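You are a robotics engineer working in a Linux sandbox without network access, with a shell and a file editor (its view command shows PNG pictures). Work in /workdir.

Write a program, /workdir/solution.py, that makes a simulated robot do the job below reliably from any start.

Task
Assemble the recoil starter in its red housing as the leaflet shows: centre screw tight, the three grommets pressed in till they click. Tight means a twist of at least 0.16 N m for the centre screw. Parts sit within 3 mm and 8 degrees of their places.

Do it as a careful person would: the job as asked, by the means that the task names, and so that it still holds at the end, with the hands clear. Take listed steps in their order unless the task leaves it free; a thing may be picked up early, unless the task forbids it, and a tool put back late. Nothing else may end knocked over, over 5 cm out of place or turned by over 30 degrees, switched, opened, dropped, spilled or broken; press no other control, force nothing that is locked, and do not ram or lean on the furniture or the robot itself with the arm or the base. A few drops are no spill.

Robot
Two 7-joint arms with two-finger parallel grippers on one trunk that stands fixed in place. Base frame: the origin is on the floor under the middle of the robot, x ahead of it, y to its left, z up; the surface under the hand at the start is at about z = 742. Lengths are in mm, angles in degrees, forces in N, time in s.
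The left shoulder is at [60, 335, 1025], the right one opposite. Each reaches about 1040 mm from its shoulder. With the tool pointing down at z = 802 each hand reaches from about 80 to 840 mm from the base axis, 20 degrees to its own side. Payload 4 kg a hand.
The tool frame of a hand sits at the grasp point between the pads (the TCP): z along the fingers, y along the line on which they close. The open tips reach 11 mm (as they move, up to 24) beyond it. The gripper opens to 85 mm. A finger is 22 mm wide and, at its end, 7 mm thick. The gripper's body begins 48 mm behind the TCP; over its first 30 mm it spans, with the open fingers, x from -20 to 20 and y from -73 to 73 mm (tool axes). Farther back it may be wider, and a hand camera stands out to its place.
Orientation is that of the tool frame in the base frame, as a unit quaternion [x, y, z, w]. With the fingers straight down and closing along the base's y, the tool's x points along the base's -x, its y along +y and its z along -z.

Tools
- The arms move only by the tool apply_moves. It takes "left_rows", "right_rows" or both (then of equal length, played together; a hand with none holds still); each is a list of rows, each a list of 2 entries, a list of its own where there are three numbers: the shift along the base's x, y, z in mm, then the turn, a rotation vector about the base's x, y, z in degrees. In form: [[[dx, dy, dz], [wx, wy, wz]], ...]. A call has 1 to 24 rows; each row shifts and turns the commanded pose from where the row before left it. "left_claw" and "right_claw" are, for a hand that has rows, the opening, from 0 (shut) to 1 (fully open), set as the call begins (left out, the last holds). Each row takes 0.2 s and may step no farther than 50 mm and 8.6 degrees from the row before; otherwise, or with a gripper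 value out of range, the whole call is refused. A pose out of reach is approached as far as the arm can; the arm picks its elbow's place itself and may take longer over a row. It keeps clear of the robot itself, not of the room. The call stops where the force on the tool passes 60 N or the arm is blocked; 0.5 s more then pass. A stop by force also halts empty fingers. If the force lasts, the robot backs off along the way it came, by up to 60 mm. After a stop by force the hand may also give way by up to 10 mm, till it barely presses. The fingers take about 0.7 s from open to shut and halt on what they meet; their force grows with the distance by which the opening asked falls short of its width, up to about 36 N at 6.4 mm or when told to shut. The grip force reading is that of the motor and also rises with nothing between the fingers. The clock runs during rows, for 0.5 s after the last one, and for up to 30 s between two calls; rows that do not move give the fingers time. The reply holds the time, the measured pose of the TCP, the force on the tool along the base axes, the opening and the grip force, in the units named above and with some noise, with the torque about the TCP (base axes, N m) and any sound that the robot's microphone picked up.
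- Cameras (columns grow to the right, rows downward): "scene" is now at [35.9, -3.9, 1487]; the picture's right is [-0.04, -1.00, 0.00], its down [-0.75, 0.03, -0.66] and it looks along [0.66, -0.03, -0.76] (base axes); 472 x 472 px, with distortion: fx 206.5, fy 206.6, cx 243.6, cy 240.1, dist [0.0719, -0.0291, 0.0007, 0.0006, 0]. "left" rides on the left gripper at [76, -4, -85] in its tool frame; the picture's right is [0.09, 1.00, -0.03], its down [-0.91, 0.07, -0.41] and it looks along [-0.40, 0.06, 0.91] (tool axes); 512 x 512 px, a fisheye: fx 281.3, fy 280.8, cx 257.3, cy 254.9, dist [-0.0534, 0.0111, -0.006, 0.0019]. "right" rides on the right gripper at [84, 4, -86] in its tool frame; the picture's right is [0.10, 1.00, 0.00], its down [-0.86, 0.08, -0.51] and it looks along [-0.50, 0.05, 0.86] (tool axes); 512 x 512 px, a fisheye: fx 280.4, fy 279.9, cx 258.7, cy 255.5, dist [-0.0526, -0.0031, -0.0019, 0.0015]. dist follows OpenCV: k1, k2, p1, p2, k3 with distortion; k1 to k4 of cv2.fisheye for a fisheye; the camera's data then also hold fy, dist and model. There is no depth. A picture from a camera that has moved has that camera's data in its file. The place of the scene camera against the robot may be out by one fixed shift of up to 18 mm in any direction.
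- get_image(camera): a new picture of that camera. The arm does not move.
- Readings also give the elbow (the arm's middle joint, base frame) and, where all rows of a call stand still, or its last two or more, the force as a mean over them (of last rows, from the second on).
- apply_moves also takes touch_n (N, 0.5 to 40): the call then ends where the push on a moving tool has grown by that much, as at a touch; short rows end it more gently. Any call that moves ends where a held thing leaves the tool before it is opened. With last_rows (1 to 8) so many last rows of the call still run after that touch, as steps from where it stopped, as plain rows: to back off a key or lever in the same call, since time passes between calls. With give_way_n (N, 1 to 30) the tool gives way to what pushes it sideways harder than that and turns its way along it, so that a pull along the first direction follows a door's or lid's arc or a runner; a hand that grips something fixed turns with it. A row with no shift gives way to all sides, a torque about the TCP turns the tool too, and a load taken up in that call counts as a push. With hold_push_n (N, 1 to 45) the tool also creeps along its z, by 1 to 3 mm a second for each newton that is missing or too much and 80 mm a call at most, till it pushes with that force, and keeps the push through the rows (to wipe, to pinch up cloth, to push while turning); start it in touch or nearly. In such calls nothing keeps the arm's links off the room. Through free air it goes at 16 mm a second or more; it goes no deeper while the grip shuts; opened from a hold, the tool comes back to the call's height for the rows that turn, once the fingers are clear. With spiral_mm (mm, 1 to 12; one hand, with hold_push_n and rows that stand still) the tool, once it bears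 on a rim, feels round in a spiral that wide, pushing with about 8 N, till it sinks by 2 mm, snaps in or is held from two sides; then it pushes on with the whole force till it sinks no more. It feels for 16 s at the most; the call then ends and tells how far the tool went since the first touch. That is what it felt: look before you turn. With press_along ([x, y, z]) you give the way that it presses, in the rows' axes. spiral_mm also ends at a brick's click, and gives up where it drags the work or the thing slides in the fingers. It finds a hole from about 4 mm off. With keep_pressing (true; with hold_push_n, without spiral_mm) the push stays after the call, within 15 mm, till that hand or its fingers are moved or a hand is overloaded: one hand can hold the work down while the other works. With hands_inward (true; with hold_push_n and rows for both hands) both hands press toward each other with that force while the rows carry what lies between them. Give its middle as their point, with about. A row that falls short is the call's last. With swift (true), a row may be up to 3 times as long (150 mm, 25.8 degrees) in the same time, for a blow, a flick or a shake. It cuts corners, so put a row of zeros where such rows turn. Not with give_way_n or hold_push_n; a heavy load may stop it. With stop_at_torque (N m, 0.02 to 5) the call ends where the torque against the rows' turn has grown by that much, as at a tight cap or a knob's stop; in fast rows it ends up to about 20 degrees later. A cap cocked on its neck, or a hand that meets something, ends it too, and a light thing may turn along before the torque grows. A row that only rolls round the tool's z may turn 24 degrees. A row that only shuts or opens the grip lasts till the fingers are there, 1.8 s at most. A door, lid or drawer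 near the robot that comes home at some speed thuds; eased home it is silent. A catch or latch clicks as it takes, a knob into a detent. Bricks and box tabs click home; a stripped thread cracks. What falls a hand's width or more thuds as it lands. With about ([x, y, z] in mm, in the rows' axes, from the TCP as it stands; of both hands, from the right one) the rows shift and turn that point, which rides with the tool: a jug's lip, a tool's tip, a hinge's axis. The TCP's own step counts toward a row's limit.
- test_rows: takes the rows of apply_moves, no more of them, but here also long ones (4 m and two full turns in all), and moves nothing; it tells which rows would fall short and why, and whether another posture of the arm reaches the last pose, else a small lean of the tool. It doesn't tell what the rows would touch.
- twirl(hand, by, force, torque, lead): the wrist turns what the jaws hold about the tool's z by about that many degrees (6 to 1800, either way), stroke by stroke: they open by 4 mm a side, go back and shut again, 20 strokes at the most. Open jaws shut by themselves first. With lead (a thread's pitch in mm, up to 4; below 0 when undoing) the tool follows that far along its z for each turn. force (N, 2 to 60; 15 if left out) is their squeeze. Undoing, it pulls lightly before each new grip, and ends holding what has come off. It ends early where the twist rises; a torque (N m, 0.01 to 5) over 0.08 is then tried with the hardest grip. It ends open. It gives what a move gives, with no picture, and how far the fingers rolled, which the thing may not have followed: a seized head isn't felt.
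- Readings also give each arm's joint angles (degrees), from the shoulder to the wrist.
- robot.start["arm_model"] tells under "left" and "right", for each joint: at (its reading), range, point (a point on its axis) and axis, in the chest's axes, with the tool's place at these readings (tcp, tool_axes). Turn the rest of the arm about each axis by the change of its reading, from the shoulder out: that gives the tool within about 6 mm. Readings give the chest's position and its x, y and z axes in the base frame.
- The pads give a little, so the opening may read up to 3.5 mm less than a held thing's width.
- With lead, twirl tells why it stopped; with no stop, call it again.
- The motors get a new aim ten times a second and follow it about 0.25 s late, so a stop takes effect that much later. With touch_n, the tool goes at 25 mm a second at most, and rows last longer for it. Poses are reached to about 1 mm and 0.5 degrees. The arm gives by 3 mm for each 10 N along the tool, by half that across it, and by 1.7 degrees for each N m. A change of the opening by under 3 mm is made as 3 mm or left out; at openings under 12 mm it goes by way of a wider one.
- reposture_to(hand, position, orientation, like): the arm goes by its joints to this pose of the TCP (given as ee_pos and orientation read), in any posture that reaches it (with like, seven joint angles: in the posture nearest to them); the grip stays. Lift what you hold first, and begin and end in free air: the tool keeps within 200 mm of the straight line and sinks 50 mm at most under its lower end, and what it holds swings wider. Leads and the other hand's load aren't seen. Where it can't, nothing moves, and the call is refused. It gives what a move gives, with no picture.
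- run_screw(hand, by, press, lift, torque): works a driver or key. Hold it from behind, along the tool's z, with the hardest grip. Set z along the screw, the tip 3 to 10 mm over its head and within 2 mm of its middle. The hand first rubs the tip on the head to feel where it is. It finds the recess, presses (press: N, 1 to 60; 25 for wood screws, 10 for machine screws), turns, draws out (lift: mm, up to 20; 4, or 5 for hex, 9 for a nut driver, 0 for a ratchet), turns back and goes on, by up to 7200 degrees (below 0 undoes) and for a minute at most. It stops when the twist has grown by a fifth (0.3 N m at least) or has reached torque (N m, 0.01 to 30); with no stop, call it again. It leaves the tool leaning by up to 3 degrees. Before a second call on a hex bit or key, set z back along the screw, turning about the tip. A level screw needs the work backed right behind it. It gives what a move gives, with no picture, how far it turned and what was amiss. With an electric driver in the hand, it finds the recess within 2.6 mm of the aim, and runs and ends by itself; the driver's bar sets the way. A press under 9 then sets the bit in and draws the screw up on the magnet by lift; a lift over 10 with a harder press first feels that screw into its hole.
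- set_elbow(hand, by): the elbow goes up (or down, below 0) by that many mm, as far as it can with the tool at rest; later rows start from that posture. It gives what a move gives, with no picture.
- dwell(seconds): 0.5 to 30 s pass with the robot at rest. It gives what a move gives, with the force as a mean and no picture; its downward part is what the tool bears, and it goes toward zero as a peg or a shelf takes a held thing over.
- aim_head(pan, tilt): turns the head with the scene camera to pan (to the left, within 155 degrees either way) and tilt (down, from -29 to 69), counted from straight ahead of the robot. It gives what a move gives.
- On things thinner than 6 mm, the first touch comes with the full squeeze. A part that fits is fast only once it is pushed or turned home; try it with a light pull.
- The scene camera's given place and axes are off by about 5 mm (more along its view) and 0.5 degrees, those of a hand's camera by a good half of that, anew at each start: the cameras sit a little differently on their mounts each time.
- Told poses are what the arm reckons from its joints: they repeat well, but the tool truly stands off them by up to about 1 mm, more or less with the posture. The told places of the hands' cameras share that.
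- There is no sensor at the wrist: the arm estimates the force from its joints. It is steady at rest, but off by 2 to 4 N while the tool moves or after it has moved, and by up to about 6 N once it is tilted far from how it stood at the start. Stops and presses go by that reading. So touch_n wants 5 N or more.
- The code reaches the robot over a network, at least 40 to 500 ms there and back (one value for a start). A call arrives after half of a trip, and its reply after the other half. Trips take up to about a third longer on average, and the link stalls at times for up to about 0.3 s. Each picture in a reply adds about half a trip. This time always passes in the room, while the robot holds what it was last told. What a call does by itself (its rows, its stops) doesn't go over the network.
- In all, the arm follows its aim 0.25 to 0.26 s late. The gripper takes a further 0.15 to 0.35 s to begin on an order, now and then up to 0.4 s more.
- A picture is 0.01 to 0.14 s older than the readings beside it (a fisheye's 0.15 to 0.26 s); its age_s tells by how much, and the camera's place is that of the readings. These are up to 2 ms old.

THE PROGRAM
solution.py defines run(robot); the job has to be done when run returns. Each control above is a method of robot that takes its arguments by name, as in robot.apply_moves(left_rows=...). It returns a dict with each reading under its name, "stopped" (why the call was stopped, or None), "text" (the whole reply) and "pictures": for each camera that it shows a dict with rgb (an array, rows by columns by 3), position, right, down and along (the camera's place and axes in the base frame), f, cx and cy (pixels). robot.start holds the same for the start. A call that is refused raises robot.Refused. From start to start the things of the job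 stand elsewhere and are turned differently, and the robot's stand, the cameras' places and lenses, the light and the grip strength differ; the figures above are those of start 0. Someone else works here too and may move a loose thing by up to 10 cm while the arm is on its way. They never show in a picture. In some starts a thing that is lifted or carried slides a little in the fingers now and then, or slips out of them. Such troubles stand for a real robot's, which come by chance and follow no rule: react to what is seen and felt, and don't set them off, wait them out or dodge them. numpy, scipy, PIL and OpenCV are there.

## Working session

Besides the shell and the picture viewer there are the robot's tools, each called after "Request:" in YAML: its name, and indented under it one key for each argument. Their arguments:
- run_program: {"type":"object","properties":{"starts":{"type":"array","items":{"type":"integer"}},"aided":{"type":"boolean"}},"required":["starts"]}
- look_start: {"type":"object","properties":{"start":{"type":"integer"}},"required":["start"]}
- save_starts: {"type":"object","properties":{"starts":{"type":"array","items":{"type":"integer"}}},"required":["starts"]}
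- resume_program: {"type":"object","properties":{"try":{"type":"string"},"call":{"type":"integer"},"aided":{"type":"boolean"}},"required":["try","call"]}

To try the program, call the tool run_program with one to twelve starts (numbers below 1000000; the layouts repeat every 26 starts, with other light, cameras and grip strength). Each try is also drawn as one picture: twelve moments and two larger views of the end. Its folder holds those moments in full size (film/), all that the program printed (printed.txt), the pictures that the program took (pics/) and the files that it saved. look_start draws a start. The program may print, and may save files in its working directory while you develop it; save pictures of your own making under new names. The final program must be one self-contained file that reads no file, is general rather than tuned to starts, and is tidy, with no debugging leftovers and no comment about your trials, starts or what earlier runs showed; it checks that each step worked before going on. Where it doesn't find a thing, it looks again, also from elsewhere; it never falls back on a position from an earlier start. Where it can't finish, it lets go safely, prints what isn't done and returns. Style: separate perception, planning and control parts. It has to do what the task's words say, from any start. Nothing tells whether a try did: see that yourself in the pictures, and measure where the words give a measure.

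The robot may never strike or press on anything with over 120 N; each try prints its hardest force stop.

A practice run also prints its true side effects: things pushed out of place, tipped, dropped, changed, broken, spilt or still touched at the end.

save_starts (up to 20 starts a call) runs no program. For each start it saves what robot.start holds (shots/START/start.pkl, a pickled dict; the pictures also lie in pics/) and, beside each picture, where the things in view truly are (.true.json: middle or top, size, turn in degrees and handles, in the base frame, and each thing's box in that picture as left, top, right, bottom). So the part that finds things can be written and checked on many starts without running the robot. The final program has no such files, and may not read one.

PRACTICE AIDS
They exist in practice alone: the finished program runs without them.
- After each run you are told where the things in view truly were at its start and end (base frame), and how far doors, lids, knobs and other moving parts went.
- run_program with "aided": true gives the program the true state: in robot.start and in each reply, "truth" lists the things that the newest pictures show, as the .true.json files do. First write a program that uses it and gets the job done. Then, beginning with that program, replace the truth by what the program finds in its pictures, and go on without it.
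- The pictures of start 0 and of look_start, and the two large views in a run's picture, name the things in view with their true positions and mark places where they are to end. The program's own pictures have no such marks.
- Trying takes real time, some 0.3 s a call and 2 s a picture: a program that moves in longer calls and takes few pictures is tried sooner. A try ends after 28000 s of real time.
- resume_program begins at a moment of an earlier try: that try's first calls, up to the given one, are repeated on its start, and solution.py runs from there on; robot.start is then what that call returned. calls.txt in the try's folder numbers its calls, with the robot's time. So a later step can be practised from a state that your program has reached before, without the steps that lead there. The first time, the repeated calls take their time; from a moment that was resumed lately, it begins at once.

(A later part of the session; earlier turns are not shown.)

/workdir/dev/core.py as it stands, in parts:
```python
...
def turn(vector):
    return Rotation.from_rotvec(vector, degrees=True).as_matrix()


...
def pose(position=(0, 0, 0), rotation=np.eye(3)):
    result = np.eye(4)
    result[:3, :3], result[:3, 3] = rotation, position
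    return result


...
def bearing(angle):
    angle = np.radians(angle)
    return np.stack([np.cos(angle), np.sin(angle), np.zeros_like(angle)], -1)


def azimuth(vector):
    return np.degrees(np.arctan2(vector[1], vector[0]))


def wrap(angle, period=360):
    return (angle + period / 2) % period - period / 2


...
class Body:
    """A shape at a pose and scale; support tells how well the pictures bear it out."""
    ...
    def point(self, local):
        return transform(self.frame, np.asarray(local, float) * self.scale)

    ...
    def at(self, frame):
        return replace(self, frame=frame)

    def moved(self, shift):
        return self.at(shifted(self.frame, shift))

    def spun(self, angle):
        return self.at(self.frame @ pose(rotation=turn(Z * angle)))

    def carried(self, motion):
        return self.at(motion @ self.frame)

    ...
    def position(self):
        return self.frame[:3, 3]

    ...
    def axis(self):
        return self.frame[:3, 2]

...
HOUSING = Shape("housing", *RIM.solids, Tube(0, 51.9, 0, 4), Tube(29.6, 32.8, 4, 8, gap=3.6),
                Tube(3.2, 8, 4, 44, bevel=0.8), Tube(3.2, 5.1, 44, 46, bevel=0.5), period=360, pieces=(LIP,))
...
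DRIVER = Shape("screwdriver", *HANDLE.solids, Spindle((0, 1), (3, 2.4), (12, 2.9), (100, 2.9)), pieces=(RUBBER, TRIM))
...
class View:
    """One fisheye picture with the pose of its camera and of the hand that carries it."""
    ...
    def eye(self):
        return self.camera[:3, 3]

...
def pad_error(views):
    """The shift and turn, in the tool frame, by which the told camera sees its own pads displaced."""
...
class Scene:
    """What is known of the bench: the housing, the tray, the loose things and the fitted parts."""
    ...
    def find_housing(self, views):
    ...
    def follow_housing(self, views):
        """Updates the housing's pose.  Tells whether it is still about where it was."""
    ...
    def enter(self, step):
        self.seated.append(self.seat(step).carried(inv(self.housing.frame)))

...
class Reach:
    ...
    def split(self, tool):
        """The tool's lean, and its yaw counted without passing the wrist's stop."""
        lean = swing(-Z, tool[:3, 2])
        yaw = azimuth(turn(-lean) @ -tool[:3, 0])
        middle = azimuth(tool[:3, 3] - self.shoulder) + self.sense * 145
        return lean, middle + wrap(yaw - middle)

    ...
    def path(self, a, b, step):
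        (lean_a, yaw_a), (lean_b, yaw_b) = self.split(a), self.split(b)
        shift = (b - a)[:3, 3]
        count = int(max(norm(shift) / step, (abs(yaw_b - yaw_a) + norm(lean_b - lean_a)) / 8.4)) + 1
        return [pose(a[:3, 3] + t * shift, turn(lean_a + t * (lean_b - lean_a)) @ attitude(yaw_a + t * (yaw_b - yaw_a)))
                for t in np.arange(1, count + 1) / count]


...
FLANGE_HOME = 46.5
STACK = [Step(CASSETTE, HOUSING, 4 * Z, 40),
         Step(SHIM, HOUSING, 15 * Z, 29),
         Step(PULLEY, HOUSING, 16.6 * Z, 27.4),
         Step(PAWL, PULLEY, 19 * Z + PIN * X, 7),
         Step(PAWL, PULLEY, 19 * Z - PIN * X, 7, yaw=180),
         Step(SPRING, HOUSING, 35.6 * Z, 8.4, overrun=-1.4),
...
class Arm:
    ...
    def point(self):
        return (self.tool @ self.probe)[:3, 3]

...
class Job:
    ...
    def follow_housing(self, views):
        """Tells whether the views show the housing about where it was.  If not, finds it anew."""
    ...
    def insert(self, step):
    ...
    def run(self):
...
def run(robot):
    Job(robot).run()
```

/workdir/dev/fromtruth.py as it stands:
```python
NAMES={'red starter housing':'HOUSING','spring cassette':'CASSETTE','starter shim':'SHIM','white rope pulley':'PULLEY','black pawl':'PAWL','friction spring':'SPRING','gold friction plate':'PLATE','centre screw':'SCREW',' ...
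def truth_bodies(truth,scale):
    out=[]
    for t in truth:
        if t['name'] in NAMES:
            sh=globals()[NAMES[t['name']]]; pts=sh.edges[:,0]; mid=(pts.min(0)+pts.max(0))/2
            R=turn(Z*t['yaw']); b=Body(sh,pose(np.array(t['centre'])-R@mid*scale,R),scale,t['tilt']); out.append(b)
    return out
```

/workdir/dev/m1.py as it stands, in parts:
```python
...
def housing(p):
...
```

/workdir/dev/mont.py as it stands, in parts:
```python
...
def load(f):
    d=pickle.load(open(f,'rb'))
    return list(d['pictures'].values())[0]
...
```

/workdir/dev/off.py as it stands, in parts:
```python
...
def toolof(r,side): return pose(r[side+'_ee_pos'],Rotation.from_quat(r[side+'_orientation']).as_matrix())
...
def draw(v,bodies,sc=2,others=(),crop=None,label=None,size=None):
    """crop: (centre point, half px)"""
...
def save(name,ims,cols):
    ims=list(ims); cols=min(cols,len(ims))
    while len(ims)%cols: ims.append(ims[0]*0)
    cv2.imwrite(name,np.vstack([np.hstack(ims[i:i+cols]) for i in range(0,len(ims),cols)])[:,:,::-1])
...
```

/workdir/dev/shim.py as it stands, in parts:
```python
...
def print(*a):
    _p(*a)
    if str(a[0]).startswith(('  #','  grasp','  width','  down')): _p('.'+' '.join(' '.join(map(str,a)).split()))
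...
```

```bash
cd /workdir && sed -n '/^class View/,/^class Overhead/p' src/20_vision.py; sed -n '/^def edge_hits/,/^def search/p' src/20_vision.py;  sed -n '/^def triangulate/,$p' src/20_vision.py; sed -n '/^def is_seen/,/^def nearest/p;/^class Scene/,/def contents/p;/def seat(/,/def follow_housing/p' src/25_scene.py | head -120; cat runs/058_start227/pics/560_left.json; cat runs/058_start227/pics/000_left.json
```

```text
class View:
    """One fisheye picture with the pose of its camera and of the hand that carries it."""

    def __init__(self, picture, camera, tool, width):
        self.rgb = picture["rgb"]
        self.focal = np.array([picture["f"], picture.get("fy", picture["f"])])
        self.centre = np.array([picture["cx"], picture["cy"]])
        self.distortion = np.append(np.asarray(picture["dist"], float)[3::-1], 1)
        self.camera, self.tool, self.width = camera, tool, width
        self.hand = Body(hand_shape(round(width * 2) / 2), tool)
        self.held, self.masks = [], {}

    @property
    def eye(self):
        return self.camera[:3, 3]

    @cached_property
    def smooth(self):
        return cv2.GaussianBlur(self.rgb.astype(np.float32), (0, 0), 0.6)

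    def from_hand(self):
        """The same view, with places counted in the tool frame."""
        view = copy(self)
        view.camera, view.tool, view.hand, view.held = inv(self.tool) @ self.camera, pose(), self.hand.at(pose()), []
        return view

    def project(self, points):
        local = (points - self.eye) @ self.camera[:3, :3]
        radius = norm(local[..., :2], axis=-1) + 1e-9
        angle = np.minimum(np.arctan2(radius, local[..., 2]), 1.5)
        bent = angle * np.polyval(self.distortion, angle ** 2)
        return local[..., :2] * (bent / radius)[..., None] * self.focal + self.centre

    def rays(self, flat):
        angle = bent = norm(flat, axis=-1, keepdims=True)
        for _ in range(8):
            angle = bent / np.polyval(self.distortion, angle ** 2)
        return np.concatenate([unit(flat) * np.sin(angle), np.cos(angle)], -1)

    def on_plane(self, pixels, height):
        """Where the rays through these pixels meet a level plane."""
        rays = self.rays((pixels - self.centre) / self.focal) @ self.camera[:3, :3].T
        return self.eye + rays * (height - self.eye[2]) / rays[..., 2:]

    def inside(self, pixels):
        size = np.array(self.rgb.shape[1::-1])
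        return (((pixels > 5) & (pixels < size - 6)).all(-1)
                & (norm(pixels - size / 2, axis=-1) < 0.53 * size[0]))

    def sees(self, points, others=()):
        seen = self.inside(self.project(points))
        rays = unit(self.eye - points)
        for other in (self.hand, *self.held, *others):
            size = np.hypot(other.shape.radius, other.shape.height) * other.scale
            if other is self.hand or (norm(np.cross(other.middle - points, rays), axis=1) < size).any():
                lifted = points + (0 if other is self.hand else 2) * rays
                seen &= ~other.shape.hides(other.local(lifted), other.local(self.eye))
        return seen

    def outline(self, body, others=()):
        """The body's visible edge samples: points, pixels and normals in the picture."""
        local, tangents = body.outline(self.eye)
        points = body.point(local)
        if not isinstance(body.shape, Pads):
            seen = self.sees(points, others)
            points, tangents = points[seen], tangents[seen]
        pixels = self.project(points)
        along = unit(self.project(points + 0.1 * tangents @ body.frame[:3, :3].T) - pixels)
        return points, pixels, along[:, ::-1] * (1, -1)

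    def colours(self, pixels):
        grid = np.asarray(pixels, np.float32).reshape(len(pixels), -1, 2)
        values = cv2.remap(self.smooth, grid, None, cv2.INTER_CUBIC, borderMode=cv2.BORDER_REPLICATE)
        return values.reshape(*np.shape(pixels)[:-1], 3)

    def nearest_edges(self, pixels, normals, reach):
        """For each sample, the offset along its normal to the likeliest edge, and a weight."""
        steps = np.arange(-reach - 1, reach + 1.01, 0.5)
        lines = pixels[:, None] + normals[:, None] * steps[:, None]
        along = (normals[:, ::-1] * (1, -1))[:, None]
        profile = sum(self.colours(lines + k * along) for k in (-1, 0, 1)) / 3
        slope = norm(profile[:, 2:] - profile[:, :-2], axis=2)
        before, middle, after = slope[:, :-2], slope[:, 1:-1], slope[:, 2:]
        steps = steps[2:-2]
        merit = ((middle >= before) & (middle > after)) * np.sqrt(middle) * np.exp(-(steps / reach) ** 2)
        pick = np.arange(len(pixels)), merit.argmax(1)
        fine = 0.25 * (before - after)[pick] / np.minimum((before - 2 * middle + after)[pick], -1e-6)
        weight = np.clip((middle[pick] - 3) / 10, 0, 1) * (merit[pick] > 0)
        return np.where(weight > 0, steps[pick[1]] + fine, 0), weight

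    @cached_property
    def edge_directions(self):
        """A padded complex picture: twice the gradient's angle, with its strength up to 1."""
        soft = cv2.GaussianBlur(np.log(self.rgb.astype(np.float32) + 25), (0, 0), 1.0)
        gradient = (cv2.Sobel(soft, -1, 1, 0) + 1j * cv2.Sobel(soft, -1, 0, 1)) / 8
        field = (gradient ** 2).sum(2) / ((abs(gradient) ** 2).sum(2) + 0.05 ** 2)
        return np.pad(field.astype(np.complex64), MARGIN)

    @cached_property
    def tones(self):
        soft = np.pad(self.smooth, ((MARGIN, MARGIN), (MARGIN, MARGIN), (0, 0)))
        red, green, blue = np.moveaxis(np.log(soft + 15), 2, 0)
        return np.stack([red - green, red - blue, soft.max(2)], 2)

    def tinted(self, body, reach=0, others=()):
        """The share of the body that shows its own colours, for each shift of up to reach pixels."""
        share = 1.0
        for piece in body.shape.pieces:
            if piece.name not in self.masks:
                self.masks[piece.name] = cv2.inRange(self.tones, *np.transpose(TONES[piece.name])) > 0
            points = body.point(piece.filling)
            pixels = self.project(points[self.sees(points, others)])
            share = share * windows(self.masks[piece.name], pixels, reach).sum(0) / max(len(pixels), 1)
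        return share

    def match(self, body, reach, others=()):
        """How well the body's outline and colour match, for each shift of up to reach pixels."""
        _, pixels, normals = self.outline(body, others)
        if len(pixels) < 12:
            return np.zeros((2 * reach + 1,) * 2)
        keep = np.linspace(0, len(pixels) - 1, min(len(pixels), 200 if reach > 4 else 2000)).astype(int)
        weights = ((normals[keep] @ (1, -1j)) ** 2).astype(np.complex64)
        shown = np.sqrt(len(pixels) / len(body.outline(self.eye)[0]))
        agreement = np.tensordot(weights, windows(self.edge_directions, pixels[keep], reach), 1).real / len(keep)
        return agreement * shown * (0.2 + 0.8 * self.tinted(body, reach, others))


class Overhead(View):
def edge_hits(view, body, others):
    """How surely each visible sample of the body's outline lies on an edge, and the samples' normals."""
    _, pixels, normals = view.outline(body, others)
    if len(pixels) < 8:
        return np.zeros(0), np.zeros((0, 2))
    offset, weight = view.nearest_edges(pixels, normals, 1.5)
    aligned = windows(view.edge_directions, pixels, 0).ravel() * (normals @ (1, -1j)) ** 2
    return weight * (abs(offset) < 1) * (abs(np.angle(aligned)) < 0.9), normals


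def support(views, body, others=()):
    """The share of the body's visible outline that lies on edges, lessened if the colours are wrong."""
    total = count = shown = 0
    for view in views:
        hits, _ = edge_hits(view, body, others)
        if len(hits):
            total += min(1.0, 0.3 + np.mean(view.tinted(body, 0, others))) * hits.sum()
            count += len(hits)
            shown = max(shown, len(hits) / len(body.outline(view.eye)[0]))
    return total / max(count, 1) * min(1, shown / 0.35)


def evenness(views, body, others):
    """Near 1 if edges of all directions bear the body out, near 0 if it only lies along a seam or a shadow."""
    hits, normals = map(np.concatenate, zip(*(edge_hits(view, body, others) for view in views)))
    weights = (normals @ bearing(np.arange(0, 180, 10))[:, :2].T) ** 4
    return (hits @ weights / (weights.sum(0) + 1)).min() * len(hits) / (hits.sum() + 1)


def fit(views, body, spread, reaches=(4, 3, 2, 1.5, 1.5), others=(), start=None):
    """Moves the body till its outline lies on the pictures' edges.

    spread tells how far the body may be off: along and about the three axes, and in
    percent of its scale.  A zero holds that freedom fixed.
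    """
    spread = np.append(spread, np.zeros(7 - len(spread)))
    basis = np.diag(spread)[:, spread > 0]
    prior, body = body, start or body
    for reach in reaches:
        middle, slopes, offsets, weights = body.middle, [], [], []
        for view in views:
            points, pixels, normals = view.outline(body, others)
            if len(points) < 8:
                continue
            pull = np.stack([((view.project(points + 0.1 * e) - pixels) * normals).sum(1) * 10
                             for e in (X, Y, Z)], 1)
            lever = points - middle
            slopes.append(np.column_stack([pull, np.radians(np.cross(lever, pull)), (lever * pull).sum(1) / 100]))
            offset, weight = view.nearest_edges(pixels, normals, reach)
            offsets.append(offset)
            weights.append(weight)
        if not slopes:
            return replace(body, support=0.0)
        slopes, offsets, weights = np.concatenate(slopes) @ basis, np.concatenate(offsets), np.concatenate(weights)
        drift = np.linalg.pinv(basis) @ np.r_[middle - prior.middle, turn_vector(body.frame @ inv(prior.frame)),
                                              100 * np.log(body.scale / prior.scale)]
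        step = np.zeros(len(drift))
        for _ in range(5):
            trust = weights / (1 + ((offsets - slopes @ step) / (0.3 * reach)) ** 2)
            step = np.linalg.solve(slopes.T * trust @ slopes + np.eye(len(step)), slopes.T @ (trust * offsets) - drift)
        step = basis @ step
        growth, rotation = np.exp(step[6] / 100), turn(step[3:6])
        position = middle + step[:3] + growth * rotation @ (body.position - middle)
        body = Body(body.shape, pose(position, rotation @ body.frame[:3, :3]), body.scale * growth)
    return replace(body, support=support(views, body, others))


def slide(view, body, reach, others=()):
    """Slides the body, at its height, to the best match within reach pixels."""
    scores = view.match(body, reach, others)
    row, column = np.unravel_index(scores.argmax(), scores.shape)
    middle = body.middle
    target = view.on_plane(view.project(middle) + (column - reach, row - reach), middle[2])
    return replace(body.moved(target - middle), support=scores.max()) if scores.any() else replace(body, support=0.0)


def distinct(bodies, distance, count):
    """The best supported bodies that lie apart from each other."""
    kept = []
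    for body in sorted(bodies, key=lambda b: -b.support):
        if len(kept) < count and all(body.apart(other) > distance for other in kept):
            kept.append(body)
    return kept


def search(view, guesses, centre, radius, grain, known=(), heading=None):
def triangulate(views, body, reach, spread, others=()):
    """Moves the body to where the lines of sight through its best match in each view meet."""
    stiffness, pull = np.diag(0.2 / np.square(spread[:3])), np.zeros(3)
    for view in views:
        pixels = int(np.clip(reach * view.focal[0] / norm(body.middle - view.eye), 3, MARGIN - 2))
        seen = slide(view, body, pixels, others)
        ray = unit(seen.middle - view.eye)
        across = (np.eye(3) - np.outer(ray, ray)) * min(1, max(seen.support, 0) / 0.4) ** 4
        stiffness, pull = stiffness + across, pull + across @ (seen.middle - body.middle)
    return body.moved(np.linalg.solve(stiffness, pull))


def pad_error(views):
    """The shift and turn, in the tool frame, by which the told camera sees its own pads displaced."""
    errors, weights = [], []
    for view in views:
        pads = Body(Pads(view.width), view.tool)
        ray = unit(pads.position - view.eye)
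        starts = [slide(view, pads.moved(depth * ray), 22) for depth in np.arange(-10, 10.1, 1.0)]
        seen = fit([view], pads, (4, 4, 4, 0.3, 0.3, 0.3), start=max(starts, key=lambda b: b.support),
                   reaches=(3, 2, 1.5, 1.5, 1.5))
        error = inv(view.tool) @ seen.frame
        errors.append(np.r_[error[:3, 3], turn_vector(error)])
        weights.append(seen.support ** 6 + 1e-9)
    error = np.average(errors, 0, weights)
    return pose(error[:3], turn(error[3:]))


def is_seen(body, strictness=1.0):
    """Tells whether the pictures bear the body out.  On its side, a small part shows fainter edges."""
    if body is None:
        return False
    allowance = {SCREW: (1, 0.52, 1.15), GROMMET: (1, 0.8, 1)}.get(body.shape, (1, 1, 1))[round(body.tilt / 95)]
    return body.support >= strictness * allowance * LEAST_SUPPORT[body.shape]


def nearest_views(views, point, count):
class Scene:
    """What is known of the bench: the housing, the tray, the loose things and the fitted parts."""

    def __init__(self):
        self.housing = self.tray = None
        self.loose = []
        self.seated = []
        self.doubted = []
        self.failed_picks = []
        self.record = []
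        self.housing_record = []
        self.surveyed = []

    @property
    def floor(self):
        return self.housing.position[2] if self.housing else BENCH_HEIGHT

    @property
    def fitted(self):
        return self.contents(self.housing)

    @property
    def decoys(self):
        """What was faintly like a part, and could not be picked up time and again."""
        return [body for body in self.doubted
                if body.support < 0.75 and sum(norm(body.middle - other.middle) < 7 for other in self.doubted) > 2]

    def contents(self, housing):
    def seat(self, step):
        """The part of this step as it is to sit."""
        base = next(body for body in (self.housing, *self.fitted) if body.shape is step.base)
        return Body(step.shape, pose(base.point(step.place), base.frame[:3, :3]), base.scale).spun(step.yaw)

    def sits(self, views, step):
        """Tells whether the views show the part of this step in its seat."""
        def swung(angle):
            return seat.at(turned(seat.frame, angle * Z, self.housing.position))

        seat = self.seat(step)
        part = max((refine(views, swung(angle), (2, 2, 4, 2, 2, 5), 5, self.bodies())
                    for angle in ((0, 12, -12) if step.base is PULLEY else (0,))), key=lambda body: body.support)
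        if step.base is PULLEY and abs(self.lag(part, step)) < 15:
            seat = swung(self.lag(part, step) - self.lag(seat, step))
        offset = seat.local(part.position)
        spin = wrap(part.yaw - seat.yaw, step.shape.period) if step.shape.period else 0
        print('  sits', offset, round(part.tilt, 1), round(spin, 1), round(part.support, 2), round(self.lag(part, step), 1) if step.base is PULLEY else '')  #D
        sitting = (part.support > 0.7 * LEAST_SUPPORT[step.shape] and norm(offset[:2]) < 2.2 and offset[2] < 2.6
                   and part.tilt < 8 and abs(spin) < (11 if step.shape is PAWL else 6.5))
        if sitting:
            self.housing_record = views
        return sitting

    def enter(self, step):
        self.seated.append(self.seat(step).carried(inv(self.housing.frame)))

    def withdraw(self, step):
        seat = self.seat(step).carried(inv(self.housing.frame))
        self.seated = [part for part in self.seated if part.shape is not step.shape or part.apart(seat) > 10]

    @staticmethod
    def spread(shape):
        tilt = {SHIM: 8, DRIVER: 0.1, SCREW: 1.5, GROMMET: 1.5}.get(shape, 0.3)
        return 3, 3, 0.1 if shape is DRIVER else 2, tilt, tilt, 6


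{"position": [588.6, -79.0, 980.2], "right": [-0.4553, 0.8903, -0.0137], "down": [0.4162, 0.2263, 0.8807], "along": [0.7871, 0.3953, -0.4734], "f": 275.0, "cx": 262.8, "cy": 252.4, "fy": 274.5, "dist": [-0.0557, 0.0171, -0.0, 0.0023], "model": "fisheye", "age_s": 0.201}{"position": [438.8, 178.9, 1093.6], "right": [0.0567, 0.998, -0.025], "down": [0.899, -0.0401, 0.4361], "along": [0.4344, -0.0471, -0.8995], "f": 275.0, "cx": 262.8, "cy": 252.4, "fy": 274.5, "dist": [-0.0557, 0.0171, -0.0, 0.0023], "model": "fisheye", "age_s": 0.196}
```

Request:
save_starts:
  starts: [208,211,215,227,231,232]

```text
shots/208: start.pkl, pics/000_scene.true.json, pics/000_right.true.json, pics/000_left.true.json
shots/211: start.pkl, pics/000_scene.true.json, pics/000_right.true.json, pics/000_left.true.json
shots/215: start.pkl, pics/000_scene.true.json, pics/000_right.true.json, pics/000_left.true.json
shots/227: start.pkl, pics/000_scene.true.json, pics/000_right.true.json, pics/000_left.true.json
shots/231: start.pkl, pics/000_scene.true.json, pics/000_right.true.json, pics/000_left.true.json
shots/232: start.pkl, pics/000_scene.true.json, pics/000_right.true.json, pics/000_left.true.json
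```

```bash
cd /workdir && cat > dev/cleanviews.py <<'EOF'
import json,glob
from off import *
def cleanviews(run,width=28):
    st=pickle.load(open(f'/workdir/shots/{run.split("start")[1]}/start.pkl','rb'))
    def told(p): return pose(p['position'],Rotation.from_matrix(np.array([p['right'],p['down'],p['along']],float).T).as_matrix())
    mount={s:inv(toolof(st,s))@told(st['pictures'][s]) for s in ('left','right')}
    F={int(f.split('/')[-1].split('_')[0]):f for f in glob.glob(f'/workdir/runs/{run}/pics/*.json')}; F.pop(0)
    corr={s:np.eye(4) for s in mount}
    def get(i,w=width):
        s=F[i].split('_')[-1][:-5]
        p=json.load(open(F[i])); p['rgb']=cv2.imread(F[i][:-4]+'png')[:,:,::-1].copy()
        tool=told(p)@inv(mount[s]); v=View(p,tool@corr[s]@mount[s],tool,w); v.side=s; return v
    ks=sorted(F)
    for s,k in (('left',ks[:3]),('right',ks[3:6])):
        corr[s]=inv(pad_error([get(i,w) for i,w in zip(k,(55,70,85))]))
    return get,ks
EOF
cat > /tmp/r1.py <<'EOF'
import sys; sys.path.insert(0,'/workdir/dev')
from cleanviews import *
get,ks=cleanviews('058_start227')
sc=Scene(); sc.find_housing([get(i,w) for i,w in zip(ks[:6],(55,70,85)*2)])
print(sc.housing.yaw)
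for s in STACK: sc.enter(s)
sc.find_housing([get(i,85) for i in (519,521,523)]); print(sc.housing.yaw)
pickle.dump((sc.housing.frame,sc.housing.scale),open('/tmp/h227.pkl','wb'))
v=get(560); drv=Body(DRIVER,pose(sc.housing.point((FLANGE_HOME+4)*Z)),1.0).carried(inv(v.tool))
ims=[]
def go(*ids):
    vs=[get(i) for i in ids]
    for v in vs: v.held=[drv.carried(v.tool)]
    print(ids,end=''); ok=sc.follow_housing(vs); print('       ->',sc.housing.position,round(sc.housing.yaw,1),'hand',round(azimuth(vs[-1].tool[:3,1]),1), vs[-1].tool[2,3].round(1))
    ims.append(draw(vs[-1],[sc.housing],others=sc.fitted,crop=(sc.housing.middle,90),size=300,label=str(ids)))
    return ok
def refind(*ids):
    vs=[get(i) for i in ids]
    for v in vs: v.held=[drv.carried(v.tool)]
    sc.find_housing(vs); print(sc.housing.yaw)
go(544,546)
for i in range(560,579,2): go(i)
go(582,584); refind(586,588); go(590,592)
for i in range(612,631,2): go(i)
go(634,636)
for i in range(658,679,2): go(i)
go(682,684); refind(686,689); go(691,693)
for i in (707,709,711): go(i)
save('/tmp/a.png',ims[-19:],5)
EOF
time ./py /tmp/r1.py
```

```text
  find housing [687.34 -31.93 735.42] 0.954 0.64
-107.4552244768784
  find housing [690.22 -24.5  734.9 ] 0.954 0.8
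-106.61876492972506
(544, 546)  housing [1.22 0.02 1.1 ] -0.1 0.81
       -> [691.45 -24.48 736.01] -106.8 hand 127.9 980.5
(560,)  housing [ 0.89 -0.65  0.  ] 0.1 0.82
       -> [692.34 -25.13 736.01] -106.7 hand 120.5 958.4
(562,)  housing [ 0.07 -0.14  0.01] 0.0 0.77
       -> [692.41 -25.27 736.02] -106.6 hand 112.2 958.4
(564,)  housing [-0.17 -0.33 -0.01] -0.1 0.77
       -> [692.24 -25.6  736.01] -106.8 hand 104.3 958.1
(566,)  housing [-0.06  0.22  0.  ] -0.0 0.82
       -> [692.17 -25.38 736.01] -106.8 hand 96.3 958.1
(568,)  housing [-0.14 -0.29  0.01] -0.2 0.79
       -> [692.04 -25.67 736.02] -107.0 hand 87.9 958.1
(570,)  housing [-0.14  0.07  0.01] -0.2 0.76
       -> [691.9  -25.6  736.03] -107.2 hand 79.9 957.8
(572,)  housing [0.13 0.69 0.01] 0.1 0.81
       -> [692.03 -24.91 736.04] -107.1 hand 72.2 957.9
(574,)  housing [-0.43 -0.22  0.  ] -0.2 0.8
       -> [691.59 -25.13 736.04] -107.2 hand 64.0 957.5
(576,)  housing [ 0.08 -0.05 -0.  ] -0.1 0.79
       -> [691.67 -25.18 736.04] -107.3 hand 55.8 957.6
(578,)  housing [-0.1   0.5  -0.01] -0.1 0.78
       -> [691.58 -24.69 736.02] -107.5 hand 48.3 957.3
(582, 584)  housing [ 0.26  3.75 -0.28] -0.9 0.79
       -> [691.83 -20.94 735.74] -108.4 hand 128.0 973.2
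  find housing [691.54 -20.95 737.08] 0.954 0.8
-108.33837994638118
(590, 592)  housing [ 0.29  0.14 -1.57] 0.1 0.79
       -> [691.84 -20.81 735.51] -108.3 hand 128.6 982.0
(612,)  housing [ 0.82 -0.45  0.01] 0.1 0.81
       -> [692.65 -21.26 735.52] -108.2 hand 120.8 958.3
(614,)  housing [-0.07  0.06  0.02] -0.0 0.78
       -> [692.58 -21.2  735.54] -108.3 hand 112.8 958.3
(616,)  housing [ 0.11 -0.08  0.01] 0.0 0.77
       -> [692.69 -21.28 735.55] -108.3 hand 104.7 958.2
(618,)  housing [-0.02 -0.12  0.02] -0.1 0.8
       -> [692.68 -21.4  735.57] -108.4 hand 96.6 958.2
(620,)  housing [-0.12  0.19  0.03] -0.1 0.82
       -> [692.56 -21.21 735.6 ] -108.5 hand 88.4 958.1
(622,)  housing [-0.1  -0.06  0.01] -0.2 0.77
       -> [692.46 -21.28 735.61] -108.6 hand 80.6 958.0
(624,)  housing [0.24 0.56 0.02] 0.2 0.76
       -> [692.7  -20.71 735.63] -108.5 hand 72.5 955.6
(626,)  housing [-0.07 -0.21  0.02] -0.1 0.82
       -> [692.63 -20.92 735.64] -108.6 hand 64.6 955.7
(628,)  housing [-0.12 -0.07  0.01] -0.0 0.81
       -> [692.51 -20.99 735.66] -108.6 hand 56.3 955.7
(630,)  housing [ 0.01 -0.02  0.  ] -0.0 0.79
       -> [692.52 -21.01 735.66] -108.6 hand 48.5 954.5
(634, 636)  housing [-1.89  4.62  0.27] 0.4 0.8
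       -> [690.63 -16.39 735.93] -108.2 hand 128.4 980.0
(658,)  housing [ 4.12 -2.66 -0.  ] -1.3 0.83
       -> [694.75 -19.05 735.93] -109.4 hand 121.2 954.2
(660,)  housing [ 0.02 -0.37 -0.02] -0.2 0.77
       -> [694.76 -19.42 735.92] -109.6 hand 113.6 953.9
(662,)  housing [ 0.1   0.06 -0.  ] -0.3 0.77
       -> [694.86 -19.35 735.91] -109.9 hand 105.7 953.8
(664,)  housing [ 0.14 -0.15 -0.02] -0.5 0.81
       -> [695.  -19.5 735.9] -110.5 hand 97.4 952.9
(666,)  housing [ 0.01  0.08 -0.  ] -0.4 0.82
       -> [695.   -19.42 735.9 ] -110.9 hand 89.6 952.5
(668,)  housing [ 0.35 -0.53  0.01] -2.9 0.8
       -> [695.36 -19.96 735.9 ] -113.8 hand 81.8 952.6
(670,)  housing [0.59 1.31 0.01] -7.9 0.8
       -> [695.94 -18.65 735.91] -121.8 hand 73.9 952.5
(672,)  housing [-0.29  1.4   0.  ] -8.1 0.82
       -> [695.65 -17.25 735.92] -129.9 hand 65.8 952.1
(674,)  housing [-0.63  1.15  0.01] -7.7 0.81
       -> [695.02 -16.1  735.92] -137.6 hand 58.1 952.1
(676,)  housing [-0.01  0.46 -0.  ] -7.7 0.84
       -> [695.02 -15.64 735.92] -145.4 hand 50.3 951.9
(678,)  housing [-0.05 -0.08 -0.01] -7.6 0.81
       -> [694.97 -15.71 735.91] -153.0 hand 42.6 951.7
(682, 684)  housing [-5.46  4.96  0.05] -2.0 0.8
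       -> [689.51 -10.76 735.96] -155.0 hand 128.8 971.8
  find housing [689.71 -10.85 736.79] 0.954 0.8
-155.05123847707935
(691, 693)  housing [ 0.18  0.45 -0.69] 0.1 0.78
       -> [689.89 -10.4  736.1 ] -155.0 hand 134.1 978.5
(707,)  housing [ 2.91 -1.24 -0.01] -3.5 0.84
       -> [692.81 -11.63 736.09] -158.5 hand 126.9 952.8
(709,)  housing [ 1.68 -1.49 -0.01] -0.1 0.52
       -> [694.48 -13.12 736.08] -158.6 hand 119.1 952.8
(711,)  housing [-1.4  -1.43 -0.02] -15.8 0.81
       -> [693.08 -14.55 736.06] -174.4 hand 110.8 952.5
real	0m24.685s
user	0m24.060s
sys	0m0.319s
```

```bash
cd /workdir && cat > /tmp/r2.py <<'EOF'
import sys; sys.path.insert(0,'/workdir/dev')
from cleanviews import *
get,ks=cleanviews('058_start227')
fr,s=pickle.load(open('/tmp/h227.pkl','rb')); H=Body(HOUSING,fr,s)
v=get(560); drv=Body(DRIVER,pose(H.point((FLANGE_HOME+4)*Z)+(2,-.6,1)),1.0).carried(inv(v.tool))
for i in (544,546,560,576,578,582,584,586,588,590,592,612,628,630,634,636,658,676,678,682,684,691,693,707,711):
    v=get(i); d=drv.carried(v.tool); print(i,v.tool[:3,3].round(1),d.position.round(1),d.axis.round(3),round(azimuth(v.tool[:3,1]),1))
ims=[draw(get(i),[drv.carried(get(i).tool)],crop=(drv.carried(get(i).tool).point(25*Z),55),size=380,label=str(i)) for i in (546,560,578,584,592,612,630,636,658,678,684,707)]
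save('/tmp/a.png',ims,4)
EOF
./py /tmp/r2.py; sed -n '/^def driving_pose/,/^def [a-z_]*(.*housing/p' src/30_planning.py | head -50; sed -n '/^def in_fingers/,/^class Scene/p' src/25_scene.py; sed -n '/    def path/,/^def /p;/    def leaned/,/    def /p' src/30_planning.py | head -70; sed -n 526,534p runs/058_start227/calls.txt
```

```text
544 [682.1 -19.8 980.8] [685.7 -19.5 806.4] [ 0.01 -0.03  1.  ] 58.1
546 [682.8 -32.4 980.5] [683.1 -28.8 806.2] [ 0.03 -0.    1.  ] 127.9
560 [686.2 -27.7 958.4] [692.2 -25.1 784.1] [ 0. -0.  1.] 120.5
576 [679.3 -13.3 957.6] [689.  -19.  783.6] [-0.03  0.01  1.  ] 55.8
578 [679.7 -10.7 957.3] [689.3 -17.2 783.3] [-0.03  0.01  1.  ] 48.3
582 [685.9 -24.5 973.5] [689.7 -23.8 799.2] [ 0.01 -0.03  1.  ] 57.9
584 [686.4 -36.4 973.2] [686.7 -33.  798.9] [0.03 0.   1.  ] 128.0
586 [725.6  40.2 992. ] [655.9  31.6 832.4] [0.43 0.04 0.9 ] 89.6
588 [722.6 -93.2 990.5] [ 676.1 -121.8  824.9] [0.3  0.16 0.94] 87.8
590 [684.2 -16.2 982.1] [680.6  -8.3 808. ] [ 0.05 -0.07  1.  ] 58.5
592 [685.6 -26.1 982. ] [676.2 -25.4 807.9] [0.09 0.02 1.  ] 128.6
612 [684.7 -23.8 958.3] [680.4 -23.  784. ] [0.06 0.01 1.  ] 120.8
628 [679.4 -12.2 955.7] [680.9  -7.1 781.4] [ 0.02 -0.05  1.  ] 56.3
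630 [680.6 -10.9 954.5] [683.3  -5.8 780.2] [ 0.01 -0.06  1.  ] 48.5
634 [685.6 -17.2 980.9] [682.3  -9.4 806.7] [ 0.05 -0.07  1.  ] 58.7
636 [687.6 -27.9 980. ] [679.4 -27.5 805.8] [0.08 0.02 1.  ] 128.4
658 [683.8 -22.7 954.2] [680.1 -25.8 779.9] [0.06 0.03 1.  ] 121.2
676 [674.3  -8.  951.9] [685.2  -3.  778. ] [-0.04 -0.06  1.  ] 50.3
678 [673.9  -6.3 951.7] [687.   -1.8 777.9] [-0.05 -0.06  1.  ] 42.6
682 [692.1 -13.  972. ] [682.5  -3.  798.2] [ 0.09 -0.08  0.99] 59.1
684 [694.4 -23.1 971.8] [681.6 -28.5 797.9] [0.1  0.05 0.99] 128.8
691 [681.2  -5.9 978.4] [675.9   0.3 804.3] [ 0.06 -0.06  1.  ] 64.1
693 [683.3 -17.5 978.5] [677.  -20.9 804.3] [0.07 0.04 1.  ] 134.1
707 [681.8 -17.8 952.8] [679.  -18.7 778.5] [0.05 0.02 1.  ] 126.9
711 [678.1 -15.9 952.5] [677.9 -17.5 778.2] [0.04 0.02 1.  ] 110.8
def driving_pose(load, point, yaw):
    """The tool pose that stands the held screwdriver upright with its tip at the point."""
    rotation = attitude(yaw, DRIVER_SLANT)
    rotation = turn(swing(rotation @ load.axis, Z)) @ rotation
    return pose(point - rotation @ load.position, rotation)


def driving_sweep(reach, load, point):
    """The first and the last yaw of a clockwise stroke with the screwdriver."""
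    last = azimuth(point - reach.shoulder) - 22
    return max(yaw for yaw in last + np.arange(0, 131, 5) if reach.spare(driving_pose(load, point, yaw)) > 3), last


def pressing_poses(presser, holder, housing, grommet):
def in_fingers(views, gripped, latest):
    """The pose of a held thing in the tool frame: about as it was gripped, unless it has clearly slid.

    A tilt of the screw needs more proof, since its stem is hardly seen.
    """
    def merit(body):
        return body.support - (0.008 if body.shape is SCREW else 0.002) * angle_between(body.axis, kept.axis)

    views = [view.from_hand() for view in views]
    if latest.shape is DRIVER:
        return fit(views[-1:], latest, (1, 1.5, 0.5, 1, 2, 1))
    kept = fit(views, gripped, (1, 0.5, 0.3, 0.5, 2, 3))
    turns = product([0], range(-14, 15, 7), range(-18, 19, 3) if latest.shape.period else [0])
    starts = [slide(views[-1], latest.at(turned(latest.frame, np.array(angles), 24 * Z)), 10) for angles in turns]
    slid = max(fit(views, kept, (3, 0.5, 0.3, 0.5, 1, 1), start=slide(views[-1], kept, 10)),
               *(fit(views, kept, (3, 0.5, 0.5, 1, 10, 10), start=start) for start in distinct(starts, 0.7, 4)),
               key=merit)
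    print('  in hand', round(kept.support, 2), round(merit(slid), 2), slid.middle - kept.middle, turn_vector(slid.frame @ inv(kept.frame)))  #D
    return slid if 1 - merit(slid) < 0.88 * (1 - kept.support) else kept


class Scene:
    def leaned(self, tool, pivot=None):
        """The pose itself, or leaned toward the shoulder by as little as brings it within reach."""
        pivot = tips(tool) if pivot is None else pivot
        axis = unit(np.cross(pivot - self.shoulder, Z))
        for _ in range(200):
            if self.spare(tool) >= 0:
                break
            tool = turned(tool, 0.25 * axis, pivot)
        return tool

    def effort(self, tool):
    def path(self, a, b, step):
        (lean_a, yaw_a), (lean_b, yaw_b) = self.split(a), self.split(b)
        shift = (b - a)[:3, 3]
        count = int(max(norm(shift) / step, (abs(yaw_b - yaw_a) + norm(lean_b - lean_a)) / 8.4)) + 1
        return [pose(a[:3, 3] + t * shift, turn(lean_a + t * (lean_b - lean_a)) @ attitude(yaw_a + t * (yaw_b - yaw_a)))
                for t in np.arange(1, count + 1) / count]


@dataclass(frozen=True, eq=False)
class Pinch:
    """A way to hold a part.

    The pads touch on either side of the centre, and their tips reach depth mm beyond it.  They may
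    let go from slack mm above the part's seat.  They go sink mm deeper unless they touch something first,
    and with a push they press down while they shut.
    A roll of 90 degrees is for a part that lies on its side, one of 180 for one that lies upside down.
    """
    centre: np.ndarray
    width: float
    depth: float
    yaw: float = 0.0
    cost: float = 0.0
    slack: float = 0.0
    roll: float = 0.0
    offsets: tuple = (0, 4, -4, 7, -7)
    pitches: tuple = tuple(sorted(np.arange(-150, 151, 7.5), key=abs))
    plays: tuple = (9, 5)
    sink: float = 0.0
    push: float = 0.0

    def grips(self, part):
        """Yields the tool's pose in the part's frame, the play of the open jaws, and a cost."""
        for pitch, offset, play in product(self.pitches, self.offsets, self.plays):
            rotation = turn(Y * self.roll) @ attitude(self.yaw, pitch)
            if abs(angle_between(-Z, rotation[:, 2]) - part.tilt) < MOST_LEAN:
                grip = (pose(self.centre * part.scale, rotation)
                        @ pose((offset, 0, self.depth * part.scale - tip_reach(self.width * part.scale))))
                yield grip, play, self.cost + ((offset - self.offsets[0]) / 6) ** 2 + (self.plays[0] - play) / 2


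PINCHES = {
    CASSETTE: [Pinch(8 * Z, 58, 2.7, yaw, abs(yaw - 90) / 40) for yaw in (90, 70, 110, 45, 135, 270)],
    SHIM: [*(Pinch(0.8 * Z, 30, depth, cost=cost, slack=12, sink=3) for depth, cost in ((3.8, 0), (2.8, 2), (1.8, 6))),
           *(Pinch(11.8 * Y + 0.8 * Z, 6.45, -1, cost=5, offsets=(-12 * side,), pitches=(45 * side,), plays=(7,),
                   sink=5, push=17) for side in (1, -1))],
    PULLEY: [Pinch(15 * Z, 56, 3, yaw) for yaw in (0, 30, 60, 85, 140, 180, 240)],
    PAWL: [Pinch(10 * Y + 3.75 * Z, 7, 2.2, 90, slack=3.5, offsets=(-7, -8.5)),
           Pinch(10 * Y + 3.75 * Z, 7, 2.2, 90, cost=14, slack=3.5, offsets=(-10,), plays=(4,)),
           Pinch(10 * Y + 3.75 * Z, 7, 2.2, 270, cost=10, slack=3.5, offsets=(7, 8.5)),
           *(Pinch(3.75 * Z, 10.6, 2, yaw, roll=180, offsets=(offset,)) for yaw, offset in ((90, -5), (270, 5))),
           *(Pinch(4 * Y + 3.75 * Z, 7.5, 2, yaw, roll=roll) for yaw, roll in product((90, 270), (90, -90)))],
    SPRING: [Pinch(4 * Z, 21.4, 2, slack=1), Pinch(4 * Z, 8, 0, 90, roll=90)],
    PLATE: [Pinch(4.5 * Z, 54, 2.5)],
    SCREW: [*(Pinch(11.6 * Z, 17, depth, cost=cost, slack=1.5) for depth, cost in ((5.5, 0), (3.5, 6))),
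            Pinch(12.9 * Z, 10, 0, cost=12, slack=1, offsets=(0,), pitches=(0,), plays=(HEAD_PLAY,), sink=5, push=9),
            Pinch(4.5 * Z, 5.8, 3, cost=4, roll=180)],
    GROMMET: [Pinch(12 * Z, 13, 2.5, slack=2), Pinch(12 * Z, 13, 1, cost=3, slack=2),
              Pinch(8 * Z, 16, 3, 90, roll=90)],
}
526 921.2 s get_image
527 922.7 s apply_moves
528 922.8 s get_image
529 925.8 s apply_moves
530 927.2 s apply_moves
531 929.0 s apply_moves
532 929.1 s get_image
533 933.3 s apply_moves
534 933.4 s get_image
```

View /tmp/a.png

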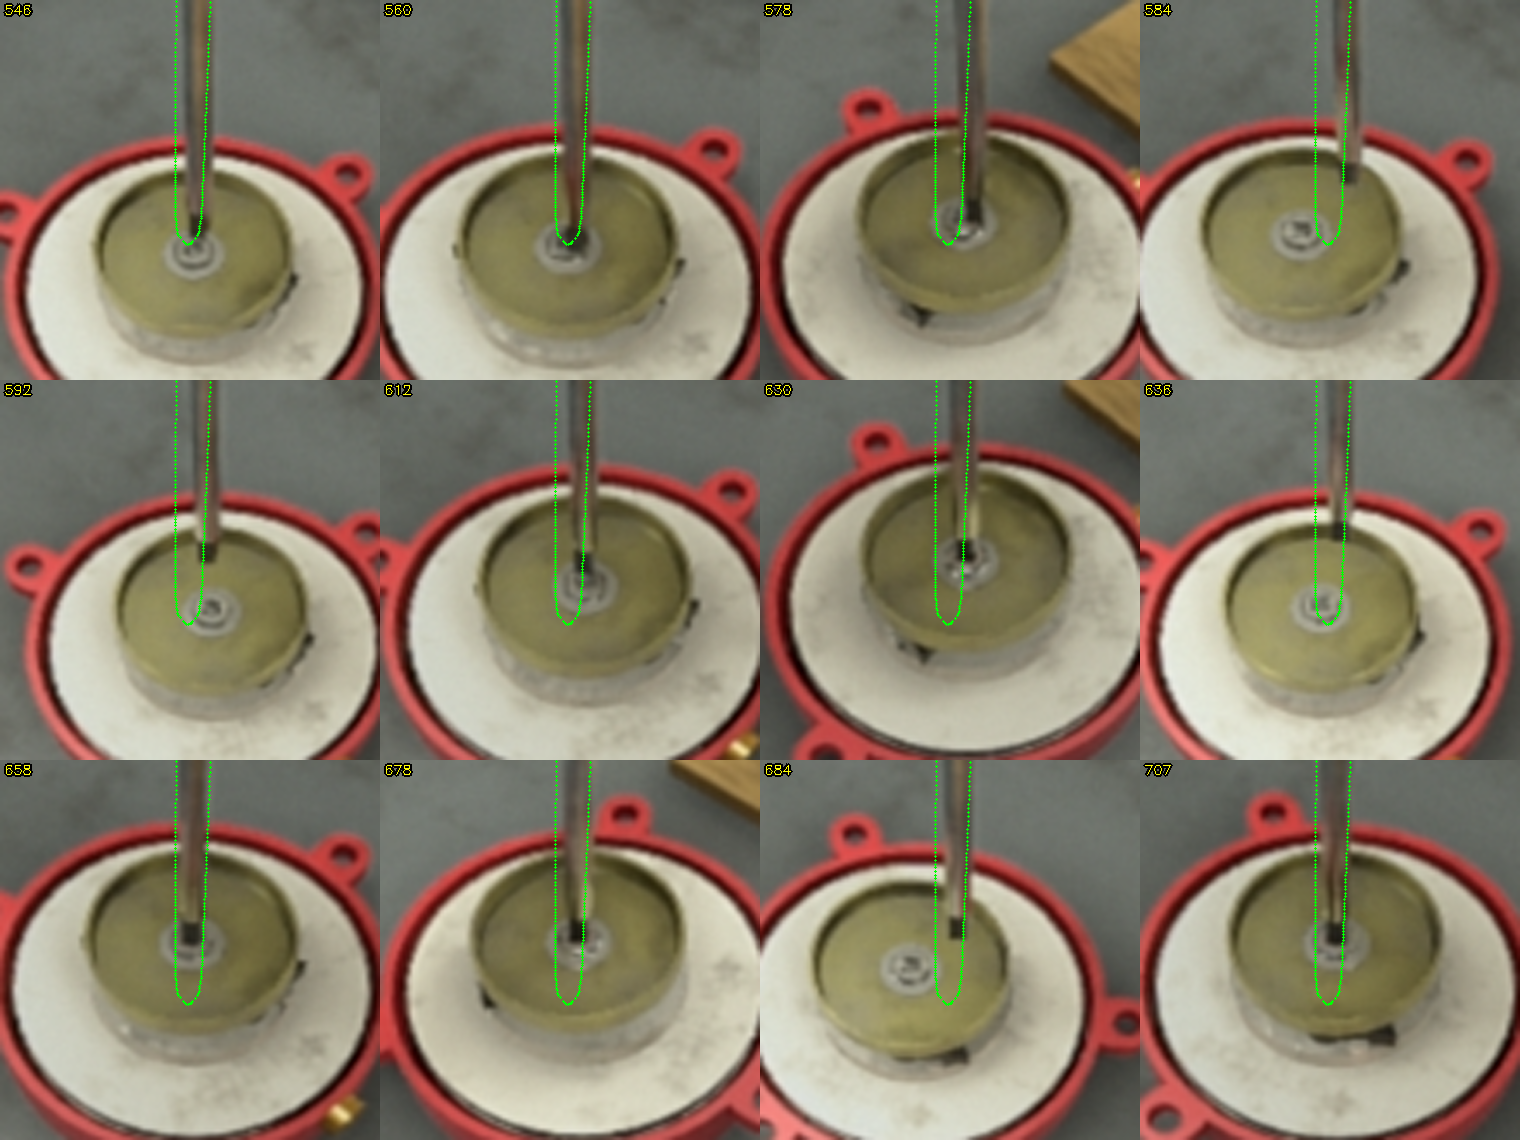

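```bash
cd /workdir && grep -n "^HOUSING\|^RIM\|^LUGS\|^LEAST_SUPPORT" -A3 src/*.py | cut -c1-170 | head -30; for s in 211 215 208; do ls runs/058_start$s/pics | grep png | tr '\n' ' ' | sed 's/.png//g; s/_left/l/g; s/_right/r/g' | cut -c 380-; echo; done
cat > /tmp/r3.py <<'EOF'
import sys,io,contextlib; sys.path.insert(0,'/workdir/dev')
from cleanviews import *
get,ks=cleanviews('058_start227')
sc=Scene(); fr,s=pickle.load(open('/tmp/h227.pkl','rb')); sc.housing=Body(HOUSING,fr,s)
for s in STACK: sc.enter(s)
v=get(612); drv=Body(DRIVER,pose(sc.housing.point((FLANGE_HOME+4)*Z)),1.0).carried(inv(v.tool))
rng=np.random.default_rng(0)
for ids,p,y in (((544,546),(691.45,-24.48,736),-106.8),((634,636),(690.63,-16.39,735.93),-108.2)):
    vs=[get(i) for i in ids]
    for v in vs: v.held=[drv.carried(v.tool)]
    T=sc.housing.at(pose(p,turn(Z*y)))
    for k in range(10):
        d=5*bearing(rng.uniform(0,360))*rng.uniform(.3,1.2); a=rng.uniform(-30,0)*(k%2)
        sc.housing=T.moved(d).spun(a)
        with contextlib.redirect_stdout(io.StringIO()): ok=sc.follow_housing(vs)
        print(ids,d[:2].round(1),round(a),ok,(sc.housing.position-p).round(1),round(wrap(sc.housing.yaw-y),1),round(sc.housing.support,2))
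EOF
time ./py /tmp/r3.py
```

```text
src/10_geometry.py:298:LUGS = Shape("housing", *(Tube(4.4, 7.75, 20, 28, at=ear) for ear in EARS), period=120)
src/10_geometry.py:299:RIM = Shape("housing", Tube(51.9, 55, 0, 28), *LUGS.solids, period=120, pieces=(LIP,))
src/10_geometry.py:300:HOUSING = Shape("housing", *RIM.solids, Tube(0, 51.9, 0, 4), Tube(29.6, 32.8, 4, 8, gap=3.6),
src/10_geometry.py-301-                Tube(3.2, 8, 4, 44, bevel=0.8), Tube(3.2, 5.1, 44, 46, bevel=0.5), period=360, pieces=(LIP,))
src/10_geometry.py-302-CASSETTE = Shape("spring cassette", Tube(27.5, 29, 0, 11), Tube(9.7, 27.5, 0, 10), Tube(8.5, 9.7, 0, 10.7),
src/10_geometry.py-303-                 box((-2.8, 2.8), (-34.9, -28.5), (0, 11)), period=360)
--
src/25_scene.py:8:LEAST_SUPPORT = {HANDLE: 0.4, DRIVER: 0.4, RIM: 0.5, HOUSING: 0.45, TRAY: 0.55, CASSETTE: 0.45, PULLEY: 0.4,
src/25_scene.py-9-                 PLATE: 0.55, GROMMET: 0.55, PAWL: 0.42, SHIM: 0.55, SPRING: 0.52, SCREW: 0.48}
src/25_scene.py-10-
src/25_scene.py-11-# The leans in which a thing rests on a level face, and those in which it may rest against something.
 341r 343r 351r 355r 357r 374r 376r 378r 396r 412r 430r 447r 462r 478r 495r 504r 506r 508r 510r 512r 514r 521r 532r 534r 536r 538r 540r 542r 548r 560r 562r 564r 566r 568r 570r 576r 583r 585r 587r 591r 593r 595r 601r 612r 615r 617r 619r 621r 623r 630r 639r 648l 650l 652l 654l 656l 668l 678l 680l 682l 684l 686l 696l 702l 704l 721l 723l 725l 727l 729l 731l 733l 735l 737l 739l 741l 743l 745l 750l 752l 768l 770l 772l 774l 776l 778l 780l 782l 784l 786l 796l 798l 800l 803r 805r 811r 815r 817r 827r 830r 832r 834r 862l 864l 871l 875l 877l 888l 890l 892l 894l 922r 924r 936r 940r 942r 951r 953r 955r 957r 

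 389r 406r 424r 439r 455r 470r 487r 504r 513r 515r 517r 519r 521r 523r 529r 540r 542r 545r 547r 549r 551r 557r 566r 569r 571r 573r 576r 578r 584r 596r 603r 605r 607r 612l 614l 622l 627l 629l 649l 651l 653l 655l 657l 659l 661l 663l 665l 675l 677l 679l 683r 685r 693r 697r 699r 701r 703r 705r 707r 722r 724r 726r 728r 750r 752r 761r 765r 767r 777r 779r 782l 784l 809r 811r 821r 825r 827r 842r 844r 852r 854r 856r 858r 

 376r 392r 410r 428r 444r 460r 477r 495r 511r 520r 522r 524r 526r 528r 530r 538r 540r 542r 545l 547l 555l 563l 565l 568l 570l 572l 580l 585l 587l 601l 603l 605l 607l 618l 620l 622l 626r 628r 639r 643r 645r 647r 649r 651r 653r 665r 667r 669r 671r 698r 700r 708r 712r 714r 730r 732r 736l 738l 766r 768r 775r 779r 781r 792r 794r 796r 798r 

(544, 546) [-1.8 -2.1] 0 True [ 0.  -0.  -0.1] 0.0 0.81
(544, 546) [5.1 0.5] -3 True [ 0.  -0.  -0.1] 0.0 0.81
(544, 546) [-3.7 -3. ] 0 True [-0. -0.  0.] 0.0 0.82
(544, 546) [ 4.7 -2.1] -30 True [ 0. -0.  0.] 0.0 0.81
(544, 546) [ 1.  -1.3] 0 True [ 0.  -0.  -0.1] 0.0 0.81
(544, 546) [2.4 4.8] -14 True [ 3.8  0.  -7.3] 1.3 0.57
(544, 546) [-1.   3.2] 0 True [ 0. -0. -0.] 0.0 0.81
(544, 546) [3.2 3.2] -11 True [ 3.8  0.1 -7.3] 1.1 0.57
(544, 546) [-2.4 -2.1] 0 True [ 0.  -0.  -0.1] 0.0 0.81
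(544, 546) [ 4.6 -0.6] -10 True [-0. -0. -0.] 0.0 0.81
(634, 636) [-1.2 -3. ] 0 True [ 0.  -0.  -0.1] 0.0 0.8
(634, 636) [-0.7 -3.8] -21 True [ 0.  0. -0.] 0.0 0.8
(634, 636) [-5.5  0.5] 0 True [-0.  -0.  -0.1] 0.0 0.8
(634, 636) [-2.6  3.2] -20 True [-0. -0. -0.] 0.0 0.8
(634, 636) [-2.5 -1.7] 0 True [ 0.  -0.  -0.1] 0.0 0.81
(634, 636) [ 1.9 -1.6] -11 True [ 0.  0. -0.] 0.0 0.8
(634, 636) [4.5 2.6] 0 True [-0.  -0.  -0.1] 0.0 0.8
(634, 636) [0.4 5.4] -28 True [ 0.  -0.  -0.1] 0.0 0.81
(634, 636) [-1.1  1.9] 0 True [ 0.  -0.  -0.1] 0.0 0.8
(634, 636) [ 0.7 -2.4] -28 True [ 0. -0. -0.] 0.0 0.8
real	0m10.688s
user	0m10.515s
sys	0m0.084s
```

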